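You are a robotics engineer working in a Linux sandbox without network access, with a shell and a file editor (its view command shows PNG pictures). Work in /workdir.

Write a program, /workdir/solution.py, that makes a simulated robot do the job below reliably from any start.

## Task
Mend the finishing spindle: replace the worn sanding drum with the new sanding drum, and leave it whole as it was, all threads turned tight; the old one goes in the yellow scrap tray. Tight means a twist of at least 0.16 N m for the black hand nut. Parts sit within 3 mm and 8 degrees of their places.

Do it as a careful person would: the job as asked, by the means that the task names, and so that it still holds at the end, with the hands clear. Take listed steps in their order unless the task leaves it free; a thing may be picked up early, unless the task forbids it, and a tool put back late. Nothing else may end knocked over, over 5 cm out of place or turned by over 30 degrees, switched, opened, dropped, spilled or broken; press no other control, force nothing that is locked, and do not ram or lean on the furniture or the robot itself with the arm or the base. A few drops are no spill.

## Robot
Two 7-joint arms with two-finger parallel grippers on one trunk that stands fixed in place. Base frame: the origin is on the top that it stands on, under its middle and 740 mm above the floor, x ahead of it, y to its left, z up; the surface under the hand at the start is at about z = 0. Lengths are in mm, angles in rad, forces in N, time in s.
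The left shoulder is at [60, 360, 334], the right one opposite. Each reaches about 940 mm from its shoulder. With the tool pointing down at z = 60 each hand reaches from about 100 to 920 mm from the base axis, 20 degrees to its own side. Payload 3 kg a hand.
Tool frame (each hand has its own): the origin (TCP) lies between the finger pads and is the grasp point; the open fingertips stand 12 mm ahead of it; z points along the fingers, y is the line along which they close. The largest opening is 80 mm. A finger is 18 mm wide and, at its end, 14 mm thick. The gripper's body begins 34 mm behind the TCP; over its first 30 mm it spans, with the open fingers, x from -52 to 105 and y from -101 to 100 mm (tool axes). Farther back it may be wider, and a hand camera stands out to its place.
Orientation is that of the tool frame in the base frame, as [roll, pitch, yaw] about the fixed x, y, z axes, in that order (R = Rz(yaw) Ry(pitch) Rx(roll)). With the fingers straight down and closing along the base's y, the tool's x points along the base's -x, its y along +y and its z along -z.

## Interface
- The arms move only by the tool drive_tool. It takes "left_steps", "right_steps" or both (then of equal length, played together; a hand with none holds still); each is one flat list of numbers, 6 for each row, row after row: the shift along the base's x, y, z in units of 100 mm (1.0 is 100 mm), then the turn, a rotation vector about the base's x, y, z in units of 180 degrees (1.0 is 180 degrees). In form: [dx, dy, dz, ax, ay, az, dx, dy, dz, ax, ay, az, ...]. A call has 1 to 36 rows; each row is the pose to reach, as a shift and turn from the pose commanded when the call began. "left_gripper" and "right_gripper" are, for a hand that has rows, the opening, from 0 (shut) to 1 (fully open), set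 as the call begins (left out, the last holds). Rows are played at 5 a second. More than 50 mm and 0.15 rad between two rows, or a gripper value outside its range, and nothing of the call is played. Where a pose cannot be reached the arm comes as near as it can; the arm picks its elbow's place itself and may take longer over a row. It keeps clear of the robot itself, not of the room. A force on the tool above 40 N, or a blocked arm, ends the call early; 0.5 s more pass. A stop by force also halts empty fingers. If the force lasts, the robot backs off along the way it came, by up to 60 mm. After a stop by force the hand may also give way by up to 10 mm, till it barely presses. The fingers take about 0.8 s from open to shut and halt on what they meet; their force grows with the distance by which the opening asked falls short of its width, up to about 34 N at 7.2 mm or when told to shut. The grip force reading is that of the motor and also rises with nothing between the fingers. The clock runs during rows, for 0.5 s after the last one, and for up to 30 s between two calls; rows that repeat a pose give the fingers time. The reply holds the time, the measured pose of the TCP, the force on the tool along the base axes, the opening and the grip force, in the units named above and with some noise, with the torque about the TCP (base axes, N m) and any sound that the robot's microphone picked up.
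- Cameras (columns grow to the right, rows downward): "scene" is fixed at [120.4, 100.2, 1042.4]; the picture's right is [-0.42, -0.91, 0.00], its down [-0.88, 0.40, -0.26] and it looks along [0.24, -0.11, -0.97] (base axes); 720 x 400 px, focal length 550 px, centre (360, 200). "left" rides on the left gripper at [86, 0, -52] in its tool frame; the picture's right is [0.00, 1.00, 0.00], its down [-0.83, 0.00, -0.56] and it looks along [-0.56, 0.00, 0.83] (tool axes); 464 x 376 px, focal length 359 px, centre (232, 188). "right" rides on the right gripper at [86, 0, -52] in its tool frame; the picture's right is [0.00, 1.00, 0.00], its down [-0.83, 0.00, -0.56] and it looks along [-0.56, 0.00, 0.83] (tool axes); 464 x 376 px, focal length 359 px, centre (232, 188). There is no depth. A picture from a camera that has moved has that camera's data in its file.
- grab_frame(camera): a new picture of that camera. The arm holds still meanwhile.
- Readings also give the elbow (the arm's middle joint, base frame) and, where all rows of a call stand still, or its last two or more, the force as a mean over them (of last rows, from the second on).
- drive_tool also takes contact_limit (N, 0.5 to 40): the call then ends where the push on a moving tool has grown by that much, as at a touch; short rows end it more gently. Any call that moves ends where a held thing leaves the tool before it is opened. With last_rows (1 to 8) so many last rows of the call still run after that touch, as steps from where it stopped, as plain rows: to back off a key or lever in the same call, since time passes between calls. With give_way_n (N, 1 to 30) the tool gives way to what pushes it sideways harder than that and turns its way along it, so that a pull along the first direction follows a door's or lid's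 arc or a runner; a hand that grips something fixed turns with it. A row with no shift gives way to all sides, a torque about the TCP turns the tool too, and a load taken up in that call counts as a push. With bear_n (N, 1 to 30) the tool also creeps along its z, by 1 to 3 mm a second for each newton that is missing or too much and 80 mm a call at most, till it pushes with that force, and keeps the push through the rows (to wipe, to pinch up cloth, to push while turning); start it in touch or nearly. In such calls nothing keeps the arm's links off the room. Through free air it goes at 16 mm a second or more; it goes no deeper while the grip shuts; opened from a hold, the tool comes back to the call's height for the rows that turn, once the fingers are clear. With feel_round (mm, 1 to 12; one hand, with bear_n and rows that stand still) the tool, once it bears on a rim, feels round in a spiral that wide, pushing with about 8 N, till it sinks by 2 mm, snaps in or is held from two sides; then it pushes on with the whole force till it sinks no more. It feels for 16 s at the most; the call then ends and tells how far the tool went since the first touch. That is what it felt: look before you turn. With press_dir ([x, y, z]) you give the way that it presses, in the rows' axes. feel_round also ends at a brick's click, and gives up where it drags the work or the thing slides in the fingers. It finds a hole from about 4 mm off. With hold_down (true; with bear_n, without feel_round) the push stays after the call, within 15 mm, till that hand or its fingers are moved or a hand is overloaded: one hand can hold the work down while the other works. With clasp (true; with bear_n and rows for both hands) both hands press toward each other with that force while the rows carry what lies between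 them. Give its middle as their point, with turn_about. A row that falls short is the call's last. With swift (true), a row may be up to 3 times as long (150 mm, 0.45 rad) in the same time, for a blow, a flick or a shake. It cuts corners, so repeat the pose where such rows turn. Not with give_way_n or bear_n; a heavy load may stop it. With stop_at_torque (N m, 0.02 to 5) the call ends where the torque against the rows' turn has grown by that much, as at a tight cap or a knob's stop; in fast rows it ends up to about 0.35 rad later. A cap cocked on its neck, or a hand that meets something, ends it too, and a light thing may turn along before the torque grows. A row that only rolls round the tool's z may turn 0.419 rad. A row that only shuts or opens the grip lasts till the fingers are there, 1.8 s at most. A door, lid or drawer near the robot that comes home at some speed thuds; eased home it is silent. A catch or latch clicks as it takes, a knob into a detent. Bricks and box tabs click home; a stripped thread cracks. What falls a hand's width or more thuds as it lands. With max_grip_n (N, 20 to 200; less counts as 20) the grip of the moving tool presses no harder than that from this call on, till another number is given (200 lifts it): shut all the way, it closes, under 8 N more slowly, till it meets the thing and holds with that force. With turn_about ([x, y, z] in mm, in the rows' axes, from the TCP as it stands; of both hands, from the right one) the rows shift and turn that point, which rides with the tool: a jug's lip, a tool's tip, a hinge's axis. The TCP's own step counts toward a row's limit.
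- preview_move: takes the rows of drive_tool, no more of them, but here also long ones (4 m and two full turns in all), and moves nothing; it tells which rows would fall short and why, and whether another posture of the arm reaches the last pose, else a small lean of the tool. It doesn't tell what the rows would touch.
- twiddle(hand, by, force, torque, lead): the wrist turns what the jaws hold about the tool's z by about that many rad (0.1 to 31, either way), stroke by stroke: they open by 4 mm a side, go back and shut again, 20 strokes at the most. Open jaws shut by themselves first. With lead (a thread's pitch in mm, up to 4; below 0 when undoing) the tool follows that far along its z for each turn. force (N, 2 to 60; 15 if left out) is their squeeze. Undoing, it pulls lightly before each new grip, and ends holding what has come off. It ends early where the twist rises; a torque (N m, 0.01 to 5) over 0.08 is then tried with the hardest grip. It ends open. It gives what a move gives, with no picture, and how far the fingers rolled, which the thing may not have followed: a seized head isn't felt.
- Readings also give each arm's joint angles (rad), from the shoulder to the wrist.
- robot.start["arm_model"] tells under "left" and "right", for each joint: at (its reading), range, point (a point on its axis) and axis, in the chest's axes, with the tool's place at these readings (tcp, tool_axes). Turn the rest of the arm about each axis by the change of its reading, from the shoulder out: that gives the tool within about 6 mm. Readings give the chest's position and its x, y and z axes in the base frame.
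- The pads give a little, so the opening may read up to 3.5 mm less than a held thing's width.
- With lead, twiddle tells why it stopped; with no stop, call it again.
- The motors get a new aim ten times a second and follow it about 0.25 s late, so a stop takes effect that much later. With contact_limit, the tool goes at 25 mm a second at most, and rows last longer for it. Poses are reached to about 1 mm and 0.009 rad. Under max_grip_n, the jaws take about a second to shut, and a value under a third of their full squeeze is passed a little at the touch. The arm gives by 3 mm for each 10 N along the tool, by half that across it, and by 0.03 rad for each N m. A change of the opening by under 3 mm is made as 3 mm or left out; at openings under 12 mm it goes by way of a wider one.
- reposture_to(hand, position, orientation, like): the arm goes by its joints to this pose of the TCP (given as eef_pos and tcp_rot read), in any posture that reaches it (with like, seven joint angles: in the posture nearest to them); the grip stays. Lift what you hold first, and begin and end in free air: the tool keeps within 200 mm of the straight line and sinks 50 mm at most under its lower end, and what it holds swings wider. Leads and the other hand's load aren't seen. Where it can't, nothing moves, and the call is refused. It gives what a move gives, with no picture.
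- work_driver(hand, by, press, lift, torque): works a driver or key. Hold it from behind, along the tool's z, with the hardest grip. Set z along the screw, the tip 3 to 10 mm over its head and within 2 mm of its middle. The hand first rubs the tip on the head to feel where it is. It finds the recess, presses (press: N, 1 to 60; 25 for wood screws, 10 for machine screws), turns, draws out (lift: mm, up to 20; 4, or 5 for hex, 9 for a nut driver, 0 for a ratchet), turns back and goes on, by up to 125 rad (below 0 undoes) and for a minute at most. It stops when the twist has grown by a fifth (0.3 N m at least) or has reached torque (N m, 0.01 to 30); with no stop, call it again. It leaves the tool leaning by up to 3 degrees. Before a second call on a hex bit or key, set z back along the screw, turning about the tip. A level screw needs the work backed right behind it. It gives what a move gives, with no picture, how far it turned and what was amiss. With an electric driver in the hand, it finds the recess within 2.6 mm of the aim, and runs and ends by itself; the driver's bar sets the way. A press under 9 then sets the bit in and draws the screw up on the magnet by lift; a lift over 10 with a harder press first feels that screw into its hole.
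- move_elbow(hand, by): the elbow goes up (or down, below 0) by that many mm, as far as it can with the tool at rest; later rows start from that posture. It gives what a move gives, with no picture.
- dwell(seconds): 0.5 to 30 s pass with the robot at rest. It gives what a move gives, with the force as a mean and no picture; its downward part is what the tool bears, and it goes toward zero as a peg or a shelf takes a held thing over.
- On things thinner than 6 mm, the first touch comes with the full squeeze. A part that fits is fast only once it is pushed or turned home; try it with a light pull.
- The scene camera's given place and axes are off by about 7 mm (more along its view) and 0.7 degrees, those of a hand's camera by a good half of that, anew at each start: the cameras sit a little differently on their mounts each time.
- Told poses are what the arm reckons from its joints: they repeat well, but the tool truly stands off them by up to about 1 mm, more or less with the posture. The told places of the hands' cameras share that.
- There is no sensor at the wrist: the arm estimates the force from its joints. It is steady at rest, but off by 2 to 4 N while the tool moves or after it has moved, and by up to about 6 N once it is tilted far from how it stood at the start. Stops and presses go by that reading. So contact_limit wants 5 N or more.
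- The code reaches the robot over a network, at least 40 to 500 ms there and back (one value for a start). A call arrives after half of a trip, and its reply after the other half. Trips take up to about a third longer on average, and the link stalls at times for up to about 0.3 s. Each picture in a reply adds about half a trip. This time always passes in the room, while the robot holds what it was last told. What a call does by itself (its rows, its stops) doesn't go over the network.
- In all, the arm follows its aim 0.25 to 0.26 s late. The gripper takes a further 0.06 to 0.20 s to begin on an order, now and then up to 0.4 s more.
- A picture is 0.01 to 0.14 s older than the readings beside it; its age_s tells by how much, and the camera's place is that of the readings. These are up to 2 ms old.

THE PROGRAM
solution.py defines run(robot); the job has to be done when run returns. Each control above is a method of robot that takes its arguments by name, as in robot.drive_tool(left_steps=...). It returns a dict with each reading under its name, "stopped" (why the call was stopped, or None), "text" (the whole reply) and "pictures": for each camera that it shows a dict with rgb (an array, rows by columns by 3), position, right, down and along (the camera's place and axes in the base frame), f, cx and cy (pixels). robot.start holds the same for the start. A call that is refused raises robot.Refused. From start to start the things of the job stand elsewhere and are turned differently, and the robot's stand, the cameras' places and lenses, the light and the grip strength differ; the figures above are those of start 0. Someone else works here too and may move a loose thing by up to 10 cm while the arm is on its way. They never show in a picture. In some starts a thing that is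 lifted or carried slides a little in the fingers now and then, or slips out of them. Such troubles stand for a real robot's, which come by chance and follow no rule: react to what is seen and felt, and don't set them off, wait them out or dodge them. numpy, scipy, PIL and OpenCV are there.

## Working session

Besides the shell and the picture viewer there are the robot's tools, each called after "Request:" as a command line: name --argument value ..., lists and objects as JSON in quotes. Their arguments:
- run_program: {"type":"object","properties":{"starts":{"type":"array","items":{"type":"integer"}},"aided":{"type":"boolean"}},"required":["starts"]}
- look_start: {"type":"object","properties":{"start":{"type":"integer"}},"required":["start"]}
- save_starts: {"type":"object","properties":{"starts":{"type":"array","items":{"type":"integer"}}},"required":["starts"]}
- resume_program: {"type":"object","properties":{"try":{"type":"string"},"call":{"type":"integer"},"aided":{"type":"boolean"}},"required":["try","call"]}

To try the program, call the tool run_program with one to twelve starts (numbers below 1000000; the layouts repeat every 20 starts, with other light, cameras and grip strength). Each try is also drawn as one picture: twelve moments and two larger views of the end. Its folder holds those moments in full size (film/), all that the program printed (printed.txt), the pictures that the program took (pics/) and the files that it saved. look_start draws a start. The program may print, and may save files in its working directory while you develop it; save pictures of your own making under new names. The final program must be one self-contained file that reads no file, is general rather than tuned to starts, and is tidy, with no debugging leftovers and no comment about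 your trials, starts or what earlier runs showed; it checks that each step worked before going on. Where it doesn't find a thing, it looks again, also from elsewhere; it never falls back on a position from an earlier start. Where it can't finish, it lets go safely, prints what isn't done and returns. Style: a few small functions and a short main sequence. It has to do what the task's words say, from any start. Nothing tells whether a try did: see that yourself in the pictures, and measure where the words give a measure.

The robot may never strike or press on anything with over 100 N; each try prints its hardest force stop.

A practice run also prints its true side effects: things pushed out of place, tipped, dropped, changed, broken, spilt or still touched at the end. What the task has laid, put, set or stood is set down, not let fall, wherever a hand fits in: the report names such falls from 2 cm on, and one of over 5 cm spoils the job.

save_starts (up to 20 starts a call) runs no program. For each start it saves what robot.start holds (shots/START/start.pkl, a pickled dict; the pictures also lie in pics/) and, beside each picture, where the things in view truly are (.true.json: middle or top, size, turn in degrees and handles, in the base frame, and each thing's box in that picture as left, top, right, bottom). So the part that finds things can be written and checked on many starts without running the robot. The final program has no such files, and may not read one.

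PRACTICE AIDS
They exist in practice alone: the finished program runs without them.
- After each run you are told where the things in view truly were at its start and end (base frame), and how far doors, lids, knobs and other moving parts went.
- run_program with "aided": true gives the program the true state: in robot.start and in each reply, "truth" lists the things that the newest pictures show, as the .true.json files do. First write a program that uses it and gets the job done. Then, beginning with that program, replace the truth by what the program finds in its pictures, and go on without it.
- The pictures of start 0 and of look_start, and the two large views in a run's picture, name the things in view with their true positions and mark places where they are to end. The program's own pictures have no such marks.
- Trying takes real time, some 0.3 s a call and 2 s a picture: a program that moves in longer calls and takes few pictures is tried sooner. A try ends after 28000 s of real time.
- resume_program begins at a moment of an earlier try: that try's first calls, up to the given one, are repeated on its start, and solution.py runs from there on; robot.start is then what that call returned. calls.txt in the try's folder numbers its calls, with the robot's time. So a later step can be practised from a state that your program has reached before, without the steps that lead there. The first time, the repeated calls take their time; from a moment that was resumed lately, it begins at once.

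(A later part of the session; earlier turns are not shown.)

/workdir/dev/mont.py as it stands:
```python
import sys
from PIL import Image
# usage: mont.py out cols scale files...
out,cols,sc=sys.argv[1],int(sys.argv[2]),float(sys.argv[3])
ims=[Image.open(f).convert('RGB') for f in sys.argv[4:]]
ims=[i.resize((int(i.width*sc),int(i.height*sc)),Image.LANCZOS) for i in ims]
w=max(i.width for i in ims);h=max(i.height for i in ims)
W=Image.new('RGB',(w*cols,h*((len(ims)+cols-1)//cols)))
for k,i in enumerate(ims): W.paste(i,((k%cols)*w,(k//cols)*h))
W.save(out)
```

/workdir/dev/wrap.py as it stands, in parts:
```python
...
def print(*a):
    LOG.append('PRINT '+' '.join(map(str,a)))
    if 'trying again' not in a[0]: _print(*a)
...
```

```bash
cd /workdir && sed -n 430,850p solution.py
```

```text
                    self.place + self.turn @ self.mount[0], self.mount[1] @ self.turn.T)
        tips = self.place + grid([9], [2.5 - self.opening / 2, self.opening / 2 - 2.5], [10.5]) @ self.turn.T
        (u0, v0), (u1, v1) = view.pixels(tips).astype(int).clip(0)
        view.image[v0:, :u0] = view.image[v1:, u1:] = np.nan
        return view

    def calibrate(self):
        """Learn how the camera sits and how it renders the board, from a few overviews."""
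        self.grip(60)
        pictures = []
        for shift in grid([0, -50], [50, 0, -50], [0]):
            self.travel(LOOKOUT + shift, OVERVIEW)
            pictures.append(self.picture())
            brightest = View(log_colours(np.max(pictures, axis=0)), *self.optics, *self.mount)
            mount = len(pictures) >= 3 and fit_mount(brightest, self.opening)
            if mount:
                self.mount, self.tint = mount, np.median([board_colour(rgb) for rgb in pictures], axis=0)
                return
        raise Failure(f"the {self.name} camera does not see its own fingers")


# ---------------------------------------------------------------- what is where

class Bench:
    def __init__(self):
        self.axis = LOOKOUT
        self.feet, self.tipped = {}, {}

    def threaded(self, foot):
        return foot[2] > PLATE_Z and apart(foot, self.axis) < 16

    def on_shaft(self, thing):
        return thing in self.feet and self.threaded(self.feet[thing])

    def set_axis(self, place):
        for thing in filter(self.on_shaft, self.feet):
            self.feet[thing] = at_height(place, self.feet[thing][2])
        self.axis = at_height(place, 0)

    def note(self, thing, foot, tipped=False):
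        self.feet[thing], self.tipped[thing] = foot if self.threaded(foot) else self.grounded(foot), tipped
        if self.on_shaft(thing):
            self.set_axis(foot)

    def grounded(self, places):
        """These places let down onto wheel, drum, plate, board or table; things lean where the board ends."""
        off = np.abs(places[..., :2] - self.axis[:2])
        z = np.where((off < PLATE_HALF).all(-1), PLATE_Z, BOARD_Z * np.clip(1 - (off - BOARD_HALF).max(-1) / 35, 0, 1))
        for part in filter(self.on_shaft, (WORN, NEW, WHEEL)):
            z = np.where(apart(places, self.axis) < part.reach(), part.seat + part.wall[0 if part.brim else 1], z)
        return places * [1, 1, 0] + z[..., None] * UP

    def may_lie(self, thing, places):
        """The feet that a lost thing can have: under these places, but not inside another thing, or on the shaft."""
        feet = self.grounded(places[places[:, 0] < self.axis[0] + LEAFLET_X])
        feet = feet[self.room(feet + (thing.radius + 5) * UP, thing, TRAY, STAND) > thing.radius - 10]
        if thing.seat and self.room(self.mouth(thing)[None], thing, TIP) > -3:
            return np.vstack([feet, self.mouth(thing) + patch(4, 2)])
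        return feet

    def mouth(self, part):
        """Where a part comes to lie if it is slid over the shaft."""
        return at_height(self.axis, THREAD_Z if part is NUT else part.seat)

    def room(self, points, *ignored):
        """For each point, its distance from the robot and from all things but the ignored."""
        posts = np.array(ROBOT_POSTS + [(*foot[:2], max(thing.reach(), 12), foot[2] + thing.wall[1])
                                        for thing, foot in self.feet.items() if thing not in ignored])
        room = np.maximum(apart(points[:, None], posts) - posts[:, 2], points[:, 2:] - posts[:, 3]).min(1)
        off_plate = (np.abs(points - self.axis) - (*PLATE_HALF, PLATE_Z)).max(1)
        off_leaflet = (points - self.axis - (LEAFLET_X, 0, 0)) @ LEAFLET_UP
        return room if STAND in ignored else np.min([room, off_plate, off_leaflet], axis=0)

    def hand_room(self, part, foot, turn):
        """The least room that the hand has on its way in to grip the part."""
        points = foot + gripper_points(opening_for(part)) @ turn.T
        way = np.linspace(hover(part, turn), grasp(part, turn), 3)
        in_tray = apart(foot, self.feet[TRAY]) < 30
        return self.room(np.vstack(points + way[:, None]), part, TRAY if in_tray else None).min()

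    def free(self, part, feet):
        """For each foot, whether the part would stand flat on the board there and touch nothing."""
        return (feet[:, 2] == BOARD_Z) & (self.room(feet, part) > part.reach() + 4)

    def rest(self, part, dip=ABOVE):
        """A free place on the board near where this part is meant to wait, rather further out than in."""
        wish = self.axis + (*part.rest, 0)
        if part.name == WHEEL.name:
            wish[1] = max(wish[1], GAP_Y)
        feet = self.grounded(wish + patch(90, 15))
        for foot in sorted(feet[self.free(part, feet)], key=lambda foot: apart(foot, wish) - 0.6 * foot[0]):
            if self.hand_room(part, foot, SIDEWAYS if part.side_grip or dip == SIDE else downward()) > 0:
                return foot
        raise Failure(f"there is no room to put the {part.name} down")

    def where(self, part):
        if self.on_shaft(part):
            return "spindle"
        if self.tipped[part]:
            return "astray"
        if apart(self.feet[part], self.feet[TRAY]) < 45:
            return "tray"
        return "rest" if apart(self.feet[part], self.rest(part)) < 20 else "astray"

    def askew(self, part):
        """Whether a part has tipped over or may be leaning on something."""
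        if self.where(part) in ("spindle", "rest"):
            return False
        return self.tipped[part] or not self.free(part, self.feet[part][None])[0]


# ---------------------------------------------------------------- finding things

def overlook(hand, near):
    hand.soar(near)
    return hand.look()


def search(hand, bench, thing, near, least=FAINT):
    """Find a thing around this place, then further afield; tells its foot and whether it is tipped."""
    finds = []
    for shift in grid([0, -80], [0, -150, 150], [0]):
        view, step = overlook(hand, near + shift), max(4, thing.radius / 10)
        places = at_height(hand.place, BOARD_Z) + grid(span(240, step), span(280, step), [0])
        finds.append(recognise(view, thing, places if thing is STAND else bench.may_lie(thing, places)))
        foot, score, shape = max(finds, key=lambda find: find[1])
        if score > CLEAR:
            break
    if score < least:
        raise Failure(f"the {thing.name} is nowhere to be seen")
    return foot, shape is not thing


def survey(hand, bench):
    bench.set_axis(search(hand, bench, STAND, LOOKOUT)[0])
    for thing in (WORN, SPACER, WHEEL, FLANGE, TIP, NUT):
        bench.note(thing, at_height(bench.axis, thing.seat))
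    for thing in (TRAY, NEW):
        bench.note(thing, *search(hand, bench, thing, bench.axis + (-40, -120, 0)))


def review(hand, bench, near):
    """Check that the loose things around a place are still where they were; search for those that are not."""
    view = overlook(hand, near)
    for thing, foot in list(bench.feet.items()):
        if apart(foot, near) < 200 and not bench.on_shaft(thing):
            if best_foot(likeness, view, thing, foot + patch(8, 2))[1] < LIKELY:
                with suppress(Failure):
                    bench.note(thing, *search(hand, bench, thing, foot, least=CLEAR))


def ease(hand, bench, part, foot, turn):
    """How much room hand and arm have for this grip; below 0 they are cramped."""
    folding = apart(foot - WRIST * turn[:, 2], hand.shoulder) - FOLDED
    return min(bench.hand_room(part, foot, turn), folding, 10)


def stance(hand, bench, part, foot, dip):
    """The easiest orientation for a grip at this dip."""
    if dip == SIDE or part is TRAY:
        return downward() if part is TRAY else SIDEWAYS
    reach = foot - hand.shoulder
    yaws = [yaw for yaw in span(180, 10) if abs(yaw - np.degrees(np.arctan2(reach[1], reach[0]))) < 100]
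    yaw = max(yaws, key=lambda yaw: ease(hand, bench, part, foot, pointing(180 + yaw, dip)) - abs(yaw) / 25)
    return pointing(180 + yaw, dip)


def easiest_dip(hand, bench, part, *feet):
    """From above, unless the hand has to lean to hold the part at one of these places."""
    return max((ABOVE, LEANING), key=lambda dip: min(
        0, *(ease(hand, bench, part, foot, stance(hand, bench, part, foot, dip)) for foot in feet)))


def sight(hand, bench, thing, dip=ABOVE):
    """Measure a thing's place from close by. False if it had gone and had to be searched for."""
    foot = bench.feet[thing]
    turn = stance(hand, bench, thing, foot, dip)
    hand.travel(foot + hover(thing, turn), turn)
    before_plate = thing.side_grip and bench.on_shaft(thing)    # there the plate's edge could pass for a drum's
    seen, score, shape = recognise(hand.look(), thing, foot + patch(6 if before_plate else 16, 2))
    if shape is thing and score > FAINT and apart(seen, foot) < 15:
        bench.note(thing, seen)
        return True
    if bench.on_shaft(thing):
        stand, _ = search(hand, bench, STAND, foot)
        if apart(stand, bench.axis) > 12:
            bench.set_axis(stand)
            return False
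    bench.note(thing, *search(hand, bench, thing, foot))
    return False


def sight_spindle(hand, bench, dip):
    """Measure the spindle's axis by the topmost part on it, or by the bare shaft."""
    parts = [part for part in (NUT, FLANGE, WHEEL, SPACER, NEW) if bench.on_shaft(part)]
    if not sight(hand, bench, parts[0] if parts else TIP, dip):
        raise Setback("the spindle was not where it had been")


def sight_askew(hand, part, foot):
    """Measure a part from straight above, where its height does not matter; tells shape, foot and heading."""
    view = overlook(hand, foot + (60, 0, 0))
    foot, score, shape = recognise(view, part, foot + patch(16, 2))
    if score < FAINT:
        raise Setback("it was not where it had been")
    _, normals = max(outlines(shape), key=lambda outline: sharpness(view, shape, foot[None], *outline)[0])
    return shape, foot, np.degrees(np.arctan2(normals[0, 1], normals[0, 0]))


# ---------------------------------------------------------------- handling parts

def screw_tight(hand, bench):
    """The nut is home only if the twist rises after it has run down the whole thread."""
    hand.load, start = None, hand.place[2]
    tight = "twist" in hand.twiddle(1, TIGHT)
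    z = THREAD_Z - (start - hand.place[2])
    if not tight or z > NUT.seat + 2.5:
        bench.note(NUT, at_height(bench.axis, np.clip(z, NUT.seat, THREAD_Z - PITCH)))
        raise Setback("it did not draw tight on its seat")
    bench.note(NUT, at_height(bench.axis, NUT.seat))


def seize(hand, part, foot, turn, slack=0):
    """Grip a part. The fingers may come down on something beside it by up to slack before they are there."""
    place = foot + grasp(part, turn)
    hand.travel(foot + hover(part, turn), turn)
    try:
        hand.move(place, turn, within=0.5, step=8, contact_limit=8)
    except Setback:
        if np.linalg.norm(hand.place - place) >= slack:
            raise
    hand.grip(0)
    if not hand.holds(part):
        raise Setback("the fingers missed it")


def pick_up(hand, bench, part, dip):
    foot = bench.feet[part]
    if not bench.on_shaft(part) and bench.hand_room(part, foot, stance(hand, bench, part, foot, dip)) < -4:
        raise Failure(f"there is no room for the hand at the {part.name}")
    if not sight(hand, bench, part, dip):
        raise Setback("it was not where it had been")
    foot = bench.feet[part]
    seize(hand, part, foot, stance(hand, bench, part, foot, dip))
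    screwed_on = part is NUT and bench.on_shaft(NUT) and foot[2] < THREAD_Z
    if screwed_on and "come off" not in hand.twiddle(-1, LOOSEN):
        raise Setback("it did not come off its thread")
    hand.load, hand.dip = part, dip
    del bench.feet[part]
    hand.rise(step=12)


def set_down(hand, bench, part, foot=None):
    """Stand the load at this place, else at its rest."""
    foot = bench.rest(hand.load, hand.dip) if foot is None else foot
    turn = stance(hand, bench, hand.load, foot, hand.dip)
    place = foot + grasp(hand.load, turn)
    hand.travel(place + 40 * UP, turn)
    if hand.lower(place[2], 6) > 18:
        raise Setback("it did not come to stand where it should")
    hand.grip(opening_for(part) - 8)
    bench.note(part, foot)
    sight(hand, bench, part, min(hand.dip, ABOVE))


def righting_grips(hand, bench, shape, foot, heading):
    """Orientations for a grip, each with the dip for the release; those that stand the part up come first."""
    if not shape.lying:
        return [(stance(hand, bench, shape, foot, dip), release) for dip, release in shape.dips]
    grips = [(pointing(heading + yaw + side, dip), release)
             for yaw in (0, -20, 20, 90, 70, 110) for dip, release in shape.dips for side in (0, 180)]
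    return [(turn, release) for turn, release in grips if turn[:2, 0] @ (hand.shoulder - foot)[:2] > 0]


def retrieve(hand, bench, part):
    """Take a part that is askew to a free place, tipping it toward upright if there is room for such a grip."""
    shape, foot, heading = sight_askew(hand, part, bench.feet.pop(part))
    turn, release = max(righting_grips(hand, bench, shape, foot, heading),
                        key=lambda grip: min(2, ease(hand, bench, shape, foot, grip[0])))
    if bench.hand_room(shape, foot + 10 * UP, turn) < -4:
        raise Failure(f"there is no room for the hand at the {part.name}")
    hand.grip(opening_for(part) + 5)
    seize(hand, shape, foot, turn, slack=14)
    hand.load, hand.dip = shape, release
    hand.rise(step=12)
    set_down(hand, bench, part)


def slide_on(hand, bench):
    """Lower the load over the shaft; if it catches on the way, feel round for the bore."""
    part, foot = hand.load, bench.mouth(hand.load)
    turn = stance(hand, bench, part, foot, hand.dip)
    place = foot + grasp(part, turn)
    hand.travel(at_height(place, CRUISE_Z), turn)
    force, caught = (7, 0.7) if part is NUT else (10, 12)
    gap = hand.lower(place[2], force)
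    if gap > caught:
        hand.drive(np.zeros(12), bear_n=8, feel_round=3, press_dir=[0, 0, -1])
        gap = hand.lower(place[2], force)
    if not -4 < gap < 12:
        raise Setback("it did not go down onto its seat")
    bench.note(part, foot)
    if part is NUT:
        screw_tight(hand, bench)
    hand.grip(opening_for(part))
    sight(hand, bench, part, hand.dip)


def scrap(hand, bench):
    sight(hand, bench, TRAY)
    set_down(hand, bench, hand.load, bench.feet[TRAY] + 4 * UP)
    sight(hand, bench, TRAY)


def hop(hand, bench, part, goal):
    """One pick and place toward the goal; the way to and from the spindle leads over the part's rest."""
    hand.grip(opening_for(part))
    review(hand, bench, bench.rest(part))
    if bench.askew(part):
        return retrieve(hand, bench, part)
    at_spindle = bench.on_shaft(part) or goal == "spindle" and bench.where(part) == "rest"
    if bench.on_shaft(part) or goal == "spindle" and not at_spindle:
        goal = "rest"
    if at_spindle:
        dip = SIDE if part.side_grip else ABOVE
    else:
        dip = easiest_dip(hand, bench, part, bench.feet[part], bench.feet[TRAY] if goal == "tray" else bench.rest(part))
    if goal == "spindle":
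        sight_spindle(hand, bench, dip)
    pick_up(hand, bench, part, dip)
    if goal == "spindle":
        slide_on(hand, bench)
    elif goal == "tray":
        scrap(hand, bench)
    else:
        set_down(hand, bench, part)


def recover(hand, bench, part):
    """After a setback: put down what is still held, rise with an open hand, and find what has fallen."""
    if hand.load:
        with suppress(Setback):
            hand.rise(step=12)
            set_down(hand, bench, part)
    if hand.load:
        raise Failure(f"the {part.name} could not be put down")
    hand.grip(opening_for(part))
    hand.rise()
    if part not in bench.feet:
        bench.note(part, *search(hand, bench, part, hand.place))


def bring(hand, bench, part, goal):
    """Move a part till it has been set down and seen at its goal: "rest", "tray" or "spindle"."""
    for _ in range(TRIES):
        try:
            hop(hand, bench, part, goal)
            if bench.where(part) == goal:
                return
        except Setback as setback:
            print(f"{part.name}: {setback}; trying again")
            recover(hand, bench, part)
    raise Failure(f"the {part.name} did not get to the {goal}")


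def let_go(hand, bench):
    """Lower what is held, at a free place if the hand can get there; open the hand and take it away."""
    if hand.load:
        with suppress(Failure, Setback):
            foot = bench.rest(hand.load, hand.dip)
            hand.travel(at_height(foot, CRUISE_Z), stance(hand, bench, hand.load, foot, hand.dip))
    if hand.load:
        with suppress(Setback):
            hand.lower(hand.load.top_grip, 6)
    hand.grip(80)
    hand.withdraw(bench.axis)


# ---------------------------------------------------------------- the job

def take_over(hand, other, bench):
    other.withdraw(bench.axis)
    if hand.tint is None:
        hand.calibrate()


def mend(left, right, bench, steps):
    """Work off the steps, taking each from the list when it is done."""
    take_over(left, right, bench)
    survey(left, bench)
    while steps:
        part, goal = steps[0]
        hand, other = (right, left) if part is WHEEL else (left, right)
        take_over(hand, other, bench)
        bring(hand, bench, part, goal)
        del steps[0]
        if part is NUT and not steps:
            for thing in (TRAY, WORN):
                sight(left, bench, thing)
            if bench.where(WORN) != "tray":
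                steps.append((WORN, "tray"))


def run(robot):
    left, right, bench, steps = Hand(robot, "left"), Hand(robot, "right"), Bench(), list(STEPS)
    try:
        mend(left, right, bench, steps)
        print("The new drum is fitted, the nut is tight and the worn drum is in the scrap tray.")
    except (Failure, Setback, robot.Refused) as trouble:
        print(f"Stopped: {trouble}. Not done:", ", ".join(f"{part.name} to the {goal}" for part, goal in steps))
    for hand in (left, right):
        with suppress(Failure, Setback, robot.Refused):
            let_go(hand, bench)
```

Request:
run_program --starts '[2010,2011,2012,2013,2014,2015,2016,2017,2018,2019]'

```text
start 2010: the program ran to its end; ended at 1079 s after 406 calls; force stops 0; side effects: none; picture: runs/069_start2010/film.png
truly, at the start (base frame, mm): new sanding drum middle [216.0, -122.0, 25.0], turned -139.0 degrees; polishing brush wheel middle [370.0, 60.0, 104.0], turned -90.0 degrees; steel flange middle [370.0, 60.0, 126.0], turned -90.0 degrees; black hand nut middle [370.0, 60.0, 141.0], turned -90.0 degrees; scrap tray top [425.0, -115.0, 16.0], turned -90.0 degrees; spindle leaflet middle [637.0, 44.0, 133.0], turned -92.0 degrees; spindle stand middle [370.0, 60.0, 77.0], turned -90.0 degrees; orange buffing cloth middle [486.0, -369.0, 15.0], its own corners [[435.0, -349.0, 1.0], [372.0, -402.0, 12.0], [586.0, -337.0, 1.0], [544.0, -268.0, 1.0]], 30% lying open; spindle board middle [370.0, 60.0, 6.0], turned -90.0 degrees; blue work t-shirt middle [482.0, 543.0, 44.0], its own corners (two of the hem, then the upper outer ends) [[388.0, 535.0, 4.0], [492.0, 562.0, 2.0], [401.0, 414.0, 12.0], [413.0, 602.0, 1.0]], the middle of its top edge [592.0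, 511.0, 4.0], 12% lying open; yellow scrap tray middle [425.0, -115.0, 25.0], turned -90.0 degrees
truly, at the end (base frame, mm): polishing brush wheel middle [370.0, 60.0, 104.0], turned -91.0 degrees; steel flange middle [370.0, 60.0, 126.0], turned -90.0 degrees; black hand nut middle [370.0, 60.0, 141.0], turned -123.0 degrees; worn sanding drum middle [427.0, -117.0, 33.0], turned -90.0 degrees; scrap tray top [425.0, -115.0, 16.0], turned -90.0 degrees; blue work t-shirt middle [482.0, 543.0, 44.0], its own corners (two of the hem, then the upper outer ends) [[388.0, 535.0, 4.0], [492.0, 562.0, 2.0], [401.0, 414.0, 12.0], [413.0, 602.0, 1.0]], the middle of its top edge [592.0, 511.0, 4.0], 12% lying open; orange buffing cloth middle [486.0, -369.0, 15.0], its own corners [[435.0, -349.0, 1.0], [372.0, -402.0, 12.0], [586.0, -337.0, 1.0], [544.0, -268.0, 1.0]], 30% lying open
The new drum is fitted, the nut is tight and the worn drum is in the scrap tray.

start 2011: the program ran to its end; ended at 1067 s after 443 calls; force stops 0; side effects: none; picture: runs/069_start2011/film.png
truly, at the start (base frame, mm): new sanding drum middle [285.0, -75.0, 29.0], turned -90.0 degrees; polishing brush wheel middle [370.0, 60.0, 104.0], turned -90.0 degrees; steel flange middle [370.0, 60.0, 126.0], turned -90.0 degrees; black hand nut middle [370.0, 60.0, 141.0], turned -90.0 degrees; worn sanding drum middle [370.0, 60.0, 55.0], turned -90.0 degrees; scrap tray top [425.0, -115.0, 16.0], turned -90.0 degrees; blue work t-shirt middle [482.0, 543.0, 44.0], its own corners (two of the hem, then the upper outer ends) [[388.0, 535.0, 4.0], [492.0, 562.0, 2.0], [401.0, 414.0, 12.0], [413.0, 602.0, 1.0]], the middle of its top edge [592.0, 511.0,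 4.0], 12% lying open; yellow scrap tray middle [425.0, -115.0, 25.0], turned -90.0 degrees; orange buffing cloth middle [486.0, -369.0, 15.0], its own corners [[435.0, -349.0, 1.0], [372.0, -402.0, 12.0], [586.0, -337.0, 1.0], [544.0, -268.0, 1.0]], 30% lying open; spindle leaflet middle [635.0, 24.0, 133.0], turned -90.0 degrees
truly, at the end (base frame, mm): new sanding drum middle [370.0, 60.0, 55.0], turned -86.0 degrees; polishing brush wheel middle [370.0, 60.0, 104.0], turned -90.0 degrees; steel flange middle [370.0, 60.0, 126.0], turned -90.0 degrees; black hand nut middle [370.0, 60.0, 141.0], turned -93.0 degrees; worn sanding drum middle [424.0, -115.0, 33.0], turned -88.0 degrees; scrap tray top [425.0, -115.0, 16.0], turned -90.0 degrees; orange buffing cloth middle [486.0, -369.0, 15.0], its own corners [[435.0, -349.0, 1.0], [372.0, -402.0, 12.0], [586.0, -337.0, 1.0], [544.0, -268.0, 1.0]], 30% lying open
worn drum: it slipped out of the fingers; trying again
new drum: it slipped out of the fingers; trying again
spacer: it slipped out of the fingers; trying again
The new drum is fitted, the nut is tight and the worn drum is in the scrap tray.

start 2012: the program ran to its end; ended at 1083 s after 421 calls; force stops 0; side effects: none; picture: runs/069_start2012/film.png
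truly, at the start (base frame, mm): polishing brush wheel middle [270.0, 10.0, 104.0], turned -90.0 degrees; steel flange middle [270.0, 10.0, 126.0], turned -90.0 degrees; black hand nut middle [270.0, 10.0, 141.0], turned -90.0 degrees; worn sanding drum middle [270.0, 10.0, 55.0], turned -90.0 degrees; scrap tray top [325.0, -165.0, 16.0], turned -90.0 degrees; spindle leaflet middle [532.0, 66.0, 133.0], turned -88.0 degrees; yellow scrap tray middle [325.0, -165.0, 25.0], turned -90.0 degrees; orange buffing cloth middle [386.0, -419.0, 15.0], its own corners [[335.0, -399.0, 1.0], [272.0, -452.0, 12.0], [486.0, -387.0, 1.0], [444.0, -318.0, 1.0]], 30% lying open
truly, at the end (base frame, mm): new sanding drum middle [271.0, 10.0, 55.0], turned 153.0 degrees; polishing brush wheel middle [271.0, 10.0, 104.0], turned -89.0 degrees; steel flange middle [271.0, 10.0, 126.0], turned -90.0 degrees; black hand nut middle [270.0, 10.0, 141.0], turned 133.0 degrees; worn sanding drum middle [328.0, -168.0, 33.0], turned -89.0 degrees; scrap tray top [325.0, -165.0, 16.0], turned -90.0 degrees; blue work t-shirt middle [382.0, 493.0, 44.0], its own corners (two of the hem, then the upper outer ends) [[288.0, 485.0, 4.0], [392.0, 512.0, 2.0], [301.0, 364.0, 12.0], [313.0, 552.0, 1.0]], the middle of its top edge [492.0, 461.0, 4.0], 12% lying open; orange buffing cloth middle [386.0, -419.0, 15.0], its own corners [[335.0, -399.0, 1.0], [272.0, -452.0, 12.0], [486.0, -387.0, 1.0], [444.0, -318.0, 1.0]], 30% lying open
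The new drum is fitted, the nut is tight and the worn drum is in the scrap tray.

start 2013: the program ran to its end; ended at 1322 s after 493 calls; force stops 0; side effects: none; picture: runs/069_start2013/film.png
truly, at the start (base frame, mm): new sanding drum middle [196.0, -178.0, 29.0], turned 5.0 degrees; polishing brush wheel middle [320.0, 10.0, 104.0], turned -90.0 degrees; steel flange middle [320.0, 10.0, 126.0], turned -90.0 degrees; black hand nut middle [320.0, 10.0, 141.0], turned -90.0 degrees; scrap tray top [375.0, -165.0, 16.0], turned -90.0 degrees; spindle leaflet middle [586.0, 44.0, 133.0], turned -91.0 degrees; yellow scrap tray middle [375.0, -165.0, 25.0], turned -90.0 degrees; orange buffing cloth middle [436.0, -419.0, 15.0], its own corners [[385.0, -399.0, 1.0], [322.0, -452.0, 12.0], [536.0, -387.0, 1.0], [494.0, -318.0, 1.0]], 30% lying open; spindle stand middle [320.0, 10.0, 77.0], turned -90.0 degrees; spindle board middle [320.0, 10.0, 6.0], turned -90.0 degrees
truly, at the end (base frame, mm): polishing brush wheel middle [321.0, 10.0, 104.0], turned -90.0 degrees; steel flange middle [320.0, 10.0, 126.0], turned -90.0 degrees; black hand nut middle [320.0, 10.0, 141.0], turned -174.0 degrees; worn sanding drum middle [378.0, -167.0, 33.0], turned -89.0 degrees; scrap tray top [375.0, -165.0, 16.0], turned -90.0 degrees; blue work t-shirt middle [432.0, 493.0, 44.0], its own corners (two of the hem, then the upper outer ends) [[338.0, 485.0, 4.0], [442.0, 512.0, 2.0], [351.0, 364.0, 12.0], [363.0, 552.0, 1.0]], the middle of its top edge [542.0, 461.0, 4.0], 12% lying open; orange buffing cloth middle [436.0, -419.0, 15.0], its own corners [[385.0, -399.0, 1.0], [322.0, -452.0, 12.0], [536.0, -387.0, 1.0], [494.0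, -318.0, 1.0]], 30% lying open
new drum: it slipped out of the fingers; trying again
new drum: it was not where it had been; trying again
flange: it slipped out of the fingers; trying again
The new drum is fitted, the nut is tight and the worn drum is in the scrap tray.

start 2014: the program ran to its end; ended at 1012 s after 408 calls; force stops 0; side effects: none; picture: runs/069_start2014/film.png
truly, at the start (base frame, mm): new sanding drum middle [147.0, -179.0, 29.0], turned -101.0 degrees; polishing brush wheel middle [270.0, 10.0, 104.0], turned -90.0 degrees; steel flange middle [270.0, 10.0, 126.0], turned -90.0 degrees; black hand nut middle [270.0, 10.0, 141.0], turned -90.0 degrees; scrap tray top [273.0, -165.0, 16.0], turned 75.0 degrees; spindle leaflet middle [532.0, -6.0, 133.0], turned -92.0 degrees; orange buffing cloth middle [386.0, -419.0, 15.0], its own corners [[335.0, -399.0, 1.0], [272.0, -452.0, 12.0], [486.0, -387.0, 1.0], [444.0, -318.0, 1.0]], 30% lying open; spindle stand middle [270.0, 10.0, 77.0], turned -90.0 degrees; spindle board middle [270.0, 10.0, 6.0], turned -90.0 degrees
truly, at the end (base frame, mm): polishing brush wheel middle [271.0, 10.0, 104.0], turned -90.0 degrees; steel flange middle [271.0, 10.0, 126.0], turned -90.0 degrees; black hand nut middle [270.0, 10.0, 141.0], turned -92.0 degrees; worn sanding drum middle [275.0, -167.0, 33.0], turned -89.0 degrees; scrap tray top [273.0, -165.0, 16.0], turned 75.0 degrees; blue work t-shirt middle [382.0, 493.0, 44.0], its own corners (two of the hem, then the upper outer ends) [[288.0, 485.0, 4.0], [392.0, 512.0, 2.0], [301.0, 364.0, 12.0], [313.0, 552.0, 1.0]], the middle of its top edge [492.0, 461.0, 4.0], 12% lying open; orange buffing cloth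 middle [386.0, -419.0, 15.0], its own corners [[335.0, -399.0, 1.0], [272.0, -452.0, 12.0], [486.0, -387.0, 1.0], [444.0, -318.0, 1.0]], 30% lying open
The new drum is fitted, the nut is tight and the worn drum is in the scrap tray.

start 2015: the program ran to its end; ended at 1152 s after 409 calls; force stops 0; side effects: none; picture: runs/069_start2015/film.png
truly, at the start (base frame, mm): new sanding drum middle [183.0, -25.0, 29.0], turned 53.0 degrees; polishing brush wheel middle [320.0, 160.0, 104.0], turned -90.0 degrees; steel flange middle [320.0, 160.0, 126.0], turned -90.0 degrees; black hand nut middle [320.0, 160.0, 141.0], turned -90.0 degrees; worn sanding drum middle [320.0, 160.0, 55.0], turned -90.0 degrees; scrap tray top [375.0, -15.0, 16.0], turned -90.0 degrees; spindle leaflet middle [584.0, 169.0, 133.0], turned -92.0 degrees; yellow scrap tray middle [375.0, -15.0, 25.0], turned -90.0 degrees; spindle stand middle [320.0, 160.0, 77.0], turned -90.0 degrees; blue work t-shirt middle [432.0, 643.0, 44.0], its own corners (two of the hem, then the upper outer ends) [[338.0, 635.0, 4.0], [442.0, 662.0, 2.0], [351.0, 514.0, 12.0], [363.0, 702.0, 1.0]], the middle of its top edge [542.0, 611.0, 4.0], 12% lying open; spindle board middle [320.0, 160.0, 6.0], turned -90.0 degrees; orange buffing cloth middle [436.0, -269.0, 15.0], its own corners [[385.0, -249.0, 1.0], [322.0, -302.0, 12.0], [536.0, -237.0, 1.0], [494.0, -168.0, 1.0]], 30% lying open
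truly, at the end (base frame, mm): new sanding drum middle [320.0, 160.0, 55.0], turned 34.0 degrees; polishing brush wheel middle [320.0, 160.0, 104.0], turned -90.0 degrees; steel flange middle [320.0, 160.0, 126.0], turned -90.0 degrees; black hand nut middle [320.0, 160.0, 141.0], turned -94.0 degrees; worn sanding drum middle [375.0, -18.0, 33.0], turned -90.0 degrees; scrap tray top [375.0, -15.0, 16.0], turned -90.0 degrees; blue work t-shirt middle [432.0, 643.0, 44.0], its own corners (two of the hem, then the upper outer ends) [[338.0, 635.0, 4.0], [442.0, 662.0, 2.0], [351.0, 514.0, 12.0], [363.0, 702.0, 1.0]], the middle of its top edge [542.0, 611.0, 4.0], 12% lying open; orange buffing cloth middle [436.0, -269.0, 15.0], its own corners [[385.0, -249.0, 1.0], [322.0, -302.0, 12.0], [536.0, -237.0, 1.0], [494.0, -168.0, 1.0]], 30% lying open
The new drum is fitted, the nut is tight and the worn drum is in the scrap tray.

start 2016: the program ran to its end; ended at 1025 s after 413 calls; force stops 0; side effects: none; picture: runs/069_start2016/film.png
truly, at the start (base frame, mm): new sanding drum middle [285.0, -75.0, 29.0], turned -90.0 degrees; polishing brush wheel middle [370.0, 60.0, 104.0], turned -90.0 degrees; steel flange middle [370.0, 60.0, 126.0], turned -90.0 degrees; black hand nut middle [370.0, 60.0, 141.0], turned -90.0 degrees; scrap tray top [425.0, -115.0, 16.0], turned -90.0 degrees; spindle leaflet middle [639.0, 24.0, 133.0], turned -91.0 degrees; spindle stand middle [370.0, 60.0, 77.0], turned -90.0 degrees; spindle board middle [370.0, 60.0, 6.0], turned -90.0 degrees; orange buffing cloth middle [486.0, -369.0, 15.0], its own corners [[435.0, -349.0, 1.0], [372.0, -402.0, 12.0], [586.0, -337.0, 1.0], [544.0,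 -268.0, 1.0]], 30% lying open; yellow scrap tray middle [425.0, -115.0, 25.0], turned -90.0 degrees; blue work t-shirt middle [482.0, 543.0, 44.0], its own corners (two of the hem, then the upper outer ends) [[388.0, 535.0, 4.0], [492.0, 562.0, 2.0], [401.0, 414.0, 12.0], [413.0, 602.0, 1.0]], the middle of its top edge [592.0, 511.0, 4.0], 12% lying open
truly, at the end (base frame, mm): polishing brush wheel middle [370.0, 60.0, 104.0], turned -90.0 degrees; steel flange middle [369.0, 60.0, 126.0], turned -89.0 degrees; black hand nut middle [369.0, 60.0, 141.0], turned -95.0 degrees; worn sanding drum middle [426.0, -115.0, 33.0], turned -87.0 degrees; scrap tray top [425.0, -115.0, 16.0], turned -90.0 degrees; blue work t-shirt middle [482.0, 543.0, 44.0], its own corners (two of the hem, then the upper outer ends) [[388.0, 535.0, 4.0], [492.0, 562.0, 2.0], [401.0, 414.0, 12.0], [413.0, 602.0, 1.0]], the middle of its top edge [592.0, 511.0, 4.0], 12% lying open; orange buffing cloth middle [486.0, -369.0, 15.0], its own corners [[435.0, -349.0, 1.0], [372.0, -402.0, 12.0], [586.0, -337.0, 1.0], [544.0, -268.0, 1.0]], 30% lying open
The new drum is fitted, the nut is tight and the worn drum is in the scrap tray.

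start 2017: the program ran to its end; ended at 1094 s after 414 calls; force stops 0; side effects: none; picture: runs/069_start2017/film.png
truly, at the start (base frame, mm): new sanding drum middle [184.0, -216.0, 29.0], turned -35.0 degrees; polishing brush wheel middle [320.0, -40.0, 104.0], turned -90.0 degrees; steel flange middle [320.0, -40.0, 126.0], turned -90.0 degrees; black hand nut middle [320.0, -40.0, 141.0], turned -90.0 degrees; worn sanding drum middle [320.0, -40.0, 55.0], turned -90.0 degrees; scrap tray top [375.0, -215.0, 16.0], turned -90.0 degrees; yellow scrap tray middle [375.0, -215.0, 25.0], turned -90.0 degrees; orange buffing cloth middle [436.0, -469.0, 15.0], its own corners [[385.0, -449.0, 1.0], [322.0, -502.0, 12.0], [536.0, -437.0, 1.0], [494.0, -368.0, 1.0]], 30% lying open; spindle leaflet middle [578.0, -45.0, 133.0], turned -89.0 degrees; spindle stand middle [320.0, -40.0, 77.0], turned -90.0 degrees; spindle board middle [320.0, -40.0, 6.0], turned -90.0 degrees
truly, at the end (base frame, mm): new sanding drum middle [320.0, -40.0, 55.0], turned -46.0 degrees; polishing brush wheel middle [320.0, -40.0, 104.0], turned -90.0 degrees; steel flange middle [320.0, -40.0, 126.0], turned -90.0 degrees; black hand nut middle [320.0, -40.0, 141.0], turned 18.0 degrees; worn sanding drum middle [377.0, -216.0, 33.0], turned -86.0 degrees; scrap tray top [375.0, -215.0, 16.0], turned -90.0 degrees; blue work t-shirt middle [432.0, 443.0, 44.0], its own corners (two of the hem, then the upper outer ends) [[338.0, 435.0, 4.0], [442.0, 462.0, 2.0], [351.0, 314.0, 12.0], [363.0, 502.0, 1.0]], the middle of its top edge [542.0, 411.0, 4.0], 12% lying open; orange buffing cloth middle [436.0, -469.0, 15.0], its own corners [[385.0, -449.0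, 1.0], [322.0, -502.0, 12.0], [536.0, -437.0, 1.0], [494.0, -368.0, 1.0]], 30% lying open
The new drum is fitted, the nut is tight and the worn drum is in the scrap tray.

start 2018: the program ran to its end; ended at 1161 s after 401 calls; force stops 0; side effects: none; picture: runs/069_start2018/film.png
truly, at the start (base frame, mm): new sanding drum middle [285.0, -75.0, 29.0], turned -90.0 degrees; polishing brush wheel middle [370.0, 60.0, 104.0], turned -90.0 degrees; steel flange middle [370.0, 60.0, 126.0], turned -90.0 degrees; black hand nut middle [370.0, 60.0, 141.0], turned -90.0 degrees; worn sanding drum middle [370.0, 60.0, 55.0], turned -90.0 degrees; scrap tray top [425.0, -115.0, 16.0], turned -90.0 degrees; spindle leaflet middle [632.0, 27.0, 133.0], turned -91.0 degrees; yellow scrap tray middle [425.0, -115.0, 25.0], turned -90.0 degrees; orange buffing cloth middle [486.0, -369.0, 15.0], its own corners [[435.0, -349.0, 1.0], [372.0, -402.0, 12.0], [586.0, -337.0, 1.0], [544.0, -268.0, 1.0]], 30% lying open; blue work t-shirt middle [482.0, 543.0, 44.0], its own corners (two of the hem, then the upper outer ends) [[388.0, 535.0, 4.0], [492.0, 562.0, 2.0], [401.0, 414.0, 12.0], [413.0, 602.0, 1.0]], the middle of its top edge [592.0, 511.0, 4.0], 12% lying open
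truly, at the end (base frame, mm): new sanding drum middle [371.0, 60.0, 55.0], turned -90.0 degrees; polishing brush wheel middle [370.0, 60.0, 104.0], turned -91.0 degrees; steel flange middle [370.0, 60.0, 126.0], turned -92.0 degrees; black hand nut middle [370.0, 60.0, 141.0], turned -114.0 degrees; worn sanding drum middle [426.0, -117.0, 33.0], turned -89.0 degrees; scrap tray top [425.0, -115.0, 16.0], turned -90.0 degrees; orange buffing cloth middle [486.0, -369.0, 15.0], its own corners [[435.0, -349.0, 1.0], [372.0, -402.0, 12.0], [586.0, -337.0, 1.0], [544.0, -268.0, 1.0]], 30% lying open
The new drum is fitted, the nut is tight and the worn drum is in the scrap tray.

start 2019: the program ran to its end; ended at 1046 s after 410 calls; force stops 0; side effects: none; picture: runs/069_start2019/film.png
truly, at the start (base frame, mm): new sanding drum middle [285.0, -125.0, 29.0], turned -90.0 degrees; polishing brush wheel middle [370.0, 10.0, 104.0], turned -90.0 degrees; steel flange middle [370.0, 10.0, 126.0], turned -90.0 degrees; black hand nut middle [370.0, 10.0, 141.0], turned -90.0 degrees; worn sanding drum middle [370.0, 10.0, 55.0], turned -90.0 degrees; scrap tray top [425.0, -165.0, 16.0], turned -90.0 degrees; spindle leaflet middle [632.0, 29.0, 133.0], turned -93.0 degrees; orange buffing cloth middle [486.0, -419.0, 15.0], its own corners [[435.0, -399.0, 1.0], [372.0, -452.0, 12.0], [586.0, -387.0, 1.0], [544.0, -318.0, 1.0]], 30% lying open; yellow scrap tray middle [425.0, -165.0, 25.0], turned -90.0 degrees; spindle stand middle [370.0, 10.0, 77.0], turned -90.0 degrees; spindle board middle [370.0, 10.0, 6.0], turned -90.0 degrees
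truly, at the end (base frame, mm): new sanding drum middle [370.0, 10.0, 55.0], turned -90.0 degrees; polishing brush wheel middle [370.0, 10.0, 104.0], turned -90.0 degrees; steel flange middle [370.0, 10.0, 126.0], turned -90.0 degrees; black hand nut middle [370.0, 10.0, 141.0], turned -91.0 degrees; worn sanding drum middle [426.0, -167.0, 33.0], turned -89.0 degrees; scrap tray top [425.0, -165.0, 16.0], turned -90.0 degrees; blue work t-shirt middle [482.0, 493.0, 44.0], its own corners (two of the hem, then the upper outer ends) [[388.0, 485.0, 4.0], [492.0, 512.0, 2.0], [401.0, 364.0, 12.0], [413.0, 552.0, 1.0]], the middle of its top edge [592.0, 461.0, 4.0], 12% lying open; orange buffing cloth middle [486.0, -419.0, 15.0], its own corners [[435.0, -399.0, 1.0], [372.0, -452.0, 12.0], [586.0, -387.0, 1.0], [544.0, -318.0, 1.0]], 30% lying open
The new drum is fitted, the nut is tight and the worn drum is in the scrap tray.
```

```bash
cd /workdir && ls runs/069_start2010 runs/069_start2010/film; ls runs/069_start2010/pics | tail -30; tail -22 runs/069_start2012/calls.txt | cut -c1-260; ls dev/*.py | tr '\n' ' '; cat dev/peek.py
```

```text
runs/069_start2010:
calls.txt
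film
film.png
pics
printed.txt
solution.py

runs/069_start2010/film:
00_0s.png
01_23s.png
02_39s.png
03_233s.png
04_274s.png
05_344s.png
06_405s.png
07_505s.png
08_590s.png
09_733s.png
10_858s.png
11_1079s.png
315_left.json
315_left.png
330_right.json
330_right.png
333_right.json
333_right.png
338_right.json
338_right.png
351_right.json
351_right.png
367_left.json
367_left.png
371_left.json
371_left.png
376_left.json
376_left.png
390_left.json
390_left.png
396_left.json
396_left.png
400_left.json
400_left.png
404_left.json
404_left.png
423_left.json
423_left.png
427_left.json
427_left.png
433_left.json
433_left.png
400 1052.5 s drive_tool
401 1052.7 s grab_frame
402 1054.8 s drive_tool
403 1056.0 s drive_tool
404 1056.2 s grab_frame
405 1057.6 s drive_tool
406 1058.6 s drive_tool
407 1063.5 s drive_tool
408 1064.5 s drive_tool
409 1064.7 s grab_frame
410 1065.8 s drive_tool
411 1067.2 s drive_tool
412 1069.3 s drive_tool
413 1070.3 s drive_tool
414 1071.9 s reposture_to
415 1074.2 s drive_tool
416 1075.7 s reposture_to
417 1077.9 s drive_tool
418 1079.1 s reposture_to
419 1081.3 s drive_tool
420 1082.2 s reposture_to
421 1083.2 s drive_tool
dev/a1.py dev/a2.py dev/base.py dev/col.py dev/dims.py dev/ds.py dev/e1.py dev/e10.py dev/e2.py dev/e3.py dev/e4.py dev/e5.py dev/e6.py dev/e7.py dev/e8.py dev/e9.py dev/ed.py dev/elb.py dev/ends.py dev/ev.py dev/ev10.py dev/ev11.py dev/ev12.py dev/ev2.py dev/ev3.py dev/ev4.py dev/ev5.py dev/ev6.py dev/ev7.py dev/ev8.py dev/ev9.py dev/faults.py dev/faults2.py dev/kin.py dev/lab.py dev/mont.py dev/nut.py dev/ov.py dev/peek.py dev/plain.py dev/plan.py dev/plan2.py dev/plan3.py dev/pr2.py dev/sh.py dev/show.py dev/show2.py dev/sol.py dev/sol_v048.py dev/sol_v052.py dev/sol_v055.py dev/sol_v058.py dev/sol_v068.py dev/sol_v1.py dev/t1.py dev/t2.py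 dev/t8.py dev/v1.py dev/vis.py dev/wrap.py def run(robot):
    r=robot.start
    print([l for l in r['text'].split('\n') if not l.startswith(('right','chest','left_joint','left_elbow'))])
```

```bash
cd /workdir && cat dev/ends.py; echo ------; for s in 2012 2013 2017 2019; do echo $s; grep -n twiddle runs/069_start$s/calls.txt; done; sed -n 385,400p runs/069_start2012/calls.txt; cat runs/069_start2012/pics/$(ls runs/069_start2012/pics | grep json | tail -1)
```

```text
import sys,glob,json,subprocess,numpy as np
F=[]
for r in sorted(glob.glob(f'/workdir/runs/{sys.argv[1]}_*')):
    P=sorted(glob.glob(r+'/pics/*_left.png')); C=[json.load(open(p[:-4]+'.json')) for p in P]
    side=[p for p,c in zip(P,C) if abs(c['right'][0])>.9 and c['position'][2]>200]
    F+=[side[-1],P[-3],P[-2]]
subprocess.run(['python3','/workdir/dev/mont.py','/workdir/tmp/m.png','6','0.5']+F)
------
2012
48:48 121.7 s twiddle
49:49 184.2 s twiddle
50:50 247.2 s twiddle
394:394 941.7 s twiddle
395:395 1006.9 s twiddle
396:396 1045.6 s twiddle
2013
40:40 122.8 s twiddle
41:41 200.2 s twiddle
42:42 247.3 s twiddle
466:466 1170.0 s twiddle
467:467 1235.3 s twiddle
468:468 1279.0 s twiddle
2017
42:42 115.8 s twiddle
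43:43 179.1 s twiddle
44:44 240.4 s twiddle
387:387 942.1 s twiddle
388:388 1008.1 s twiddle
389:389 1047.3 s twiddle
2019
44:44 129.6 s twiddle
45:45 204.9 s twiddle
46:46 236.4 s twiddle
384:384 919.4 s twiddle
385:385 982.0 s twiddle
386:386 1008.7 s twiddle
385 856.7 s drive_tool
386 859.9 s drive_tool
387 860.9 s drive_tool
388 862.5 s drive_tool
389 866.4 s drive_tool
390 868.7 s drive_tool
391 869.7 s drive_tool
392 872.3 s drive_tool
393 874.5 s drive_tool
394 941.7 s twiddle
395 1006.9 s twiddle
396 1045.6 s twiddle
397 1046.4 s drive_tool
398 1047.7 s drive_tool
399 1051.5 s drive_tool
400 1052.5 s drive_tool
{"position": [245.1, -167.9, 151.3], "right": [0.0014, 1.0, -0.0043], "down": [0.8283, 0.0013, 0.5603], "along": [0.5603, -0.0043, -0.8283], "f": 358.9, "cx": 232.0, "cy": 188.0, "age_s": 0.023}
```

```bash
cd /workdir && python3 dev/ends.py 069 && cat > dev/probe.py <<'EOF'
import numpy as np
def run(robot):
    r = robot.start
    print("twiddle said:", r.get("stopped"))
    print([l for l in r['text'].split('\n') if not l.startswith(('right', 'chest', 'left_joint', 'left_elbow'))])
    r = robot.drive_tool(left_steps=[0] * 18)
    free = r["left_torque"][2]
    r = robot.drive_tool(left_steps=[0] * 36, left_gripper=0, max_grip_n=200)
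    yaw0 = r["left_tcp_rot"][2]
    print("free", free, "gripped", r["left_torque"], r["left_grip_width"], r["left_grip_force"])
    for i in range(14):
        r = robot.drive_tool(left_steps=[0, 0, 0, 0, 0, -0.01 / np.pi] * 3)
        d = (r["left_tcp_rot"][2] - yaw0 + np.pi) % (2 * np.pi) - np.pi
        print(f"tightening way: rolled {np.degrees(d):.2f} deg, twist {r['left_torque'][2] - free:.3f}, width {r['left_grip_width']}")
        if abs(r['left_torque'][2] - free) > 0.32:
            break
EOF
cp dev/probe.py solution.py
```

```text
(no output)
```

View /workdir/tmp/m.png

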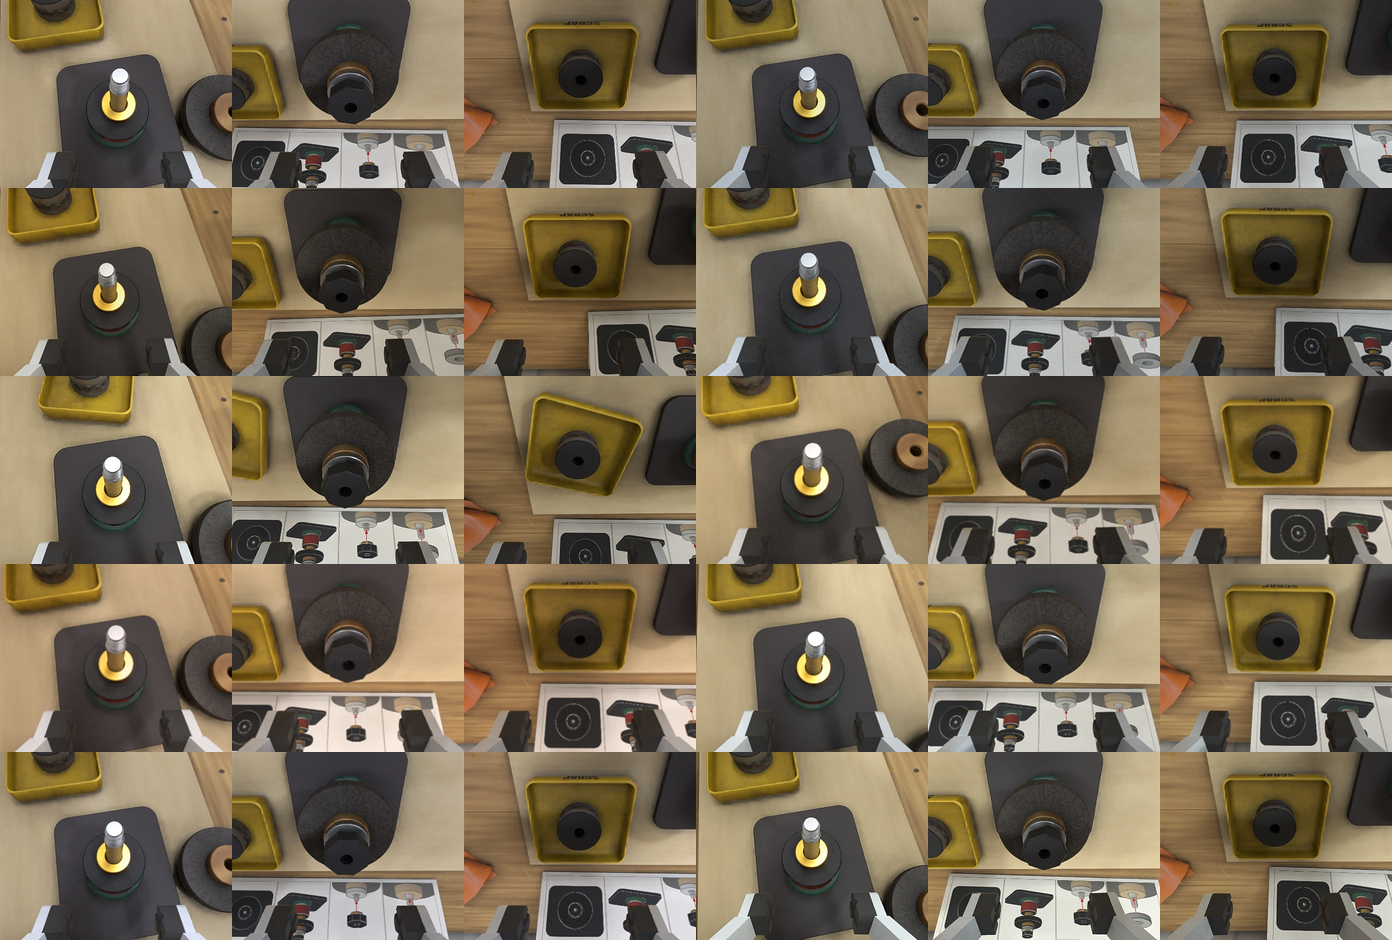

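Request:
resume_program --try "069_start2012" --call 396

```text
start 2012: the program ran to its end; ended at 1052 s after 4 calls; force stops 0; side effects: spindle nut is still touched; picture: runs/070_start2012/film.png
truly, at the start (base frame, mm): polishing brush wheel middle [270.0, 10.0, 104.0], turned -90.0 degrees; steel flange middle [270.0, 10.0, 126.0], turned -90.0 degrees; black hand nut middle [270.0, 10.0, 141.0], turned -90.0 degrees; worn sanding drum middle [270.0, 10.0, 55.0], turned -90.0 degrees; scrap tray top [325.0, -165.0, 16.0], turned -90.0 degrees; spindle leaflet middle [532.0, 66.0, 133.0], turned -88.0 degrees; yellow scrap tray middle [325.0, -165.0, 25.0], turned -90.0 degrees; orange buffing cloth middle [386.0, -419.0, 15.0], its own corners [[335.0, -399.0, 1.0], [272.0, -452.0, 12.0], [486.0, -387.0, 1.0], [444.0, -318.0, 1.0]], 30% lying open
truly, at the end (base frame, mm): new sanding drum middle [271.0, 10.0, 55.0], turned 153.0 degrees; polishing brush wheel middle [271.0, 10.0, 104.0], turned -89.0 degrees; steel flange middle [271.0, 10.0, 126.0], turned -90.0 degrees; black hand nut middle [270.0, 10.0, 141.0], turned 133.0 degrees; worn sanding drum middle [328.0, -168.0, 33.0], turned -89.0 degrees; scrap tray top [325.0, -165.0, 16.0], turned -90.0 degrees; spindle stand middle [270.0, 10.0, 77.0], turned -90.0 degrees; spindle board middle [270.0, 10.0, 6.0], turned -90.0 degrees; yellow scrap tray middle [325.0, -165.0, 25.0], turned -90.0 degrees; spindle leaflet middle [532.0, 66.0, 133.0], turned -88.0 degrees; orange buffing cloth middle [386.0, -419.0, 15.0], its own corners [[335.0, -399.0, 1.0], [272.0, -452.0, 12.0], [486.0, -387.0, 1.0], [444.0, -318.0, 1.0]], 30% lying open
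twiddle said: the twist at the wrist rose to the torque asked for
['time: 1045.6', 'left_eef_pos: [269.9, 9.7, 147.9]', 'left_tcp_rot: [-3.141, 0.012, 1.138]', 'left_wrist_force: [0.7, -1.2, 0.7]', 'left_mean force: [0.57, -1.33, 0.75]', 'left_torque: [0.24, 0.0, -0.13]', 'left_grip_width: 57.0', 'left_grip_force: 0.1', 'fingers rolled: 4.294', 'strokes: 4', 'stopped: the twist at the wrist rose to the torque asked for']
free -0.14 gripped [0.25, -0.02, -0.13] 34.8 39.7
tightening way: rolled -0.11 deg, twist 0.260, width 34.8
tightening way: rolled -0.11 deg, twist 0.560, width 34.8
```

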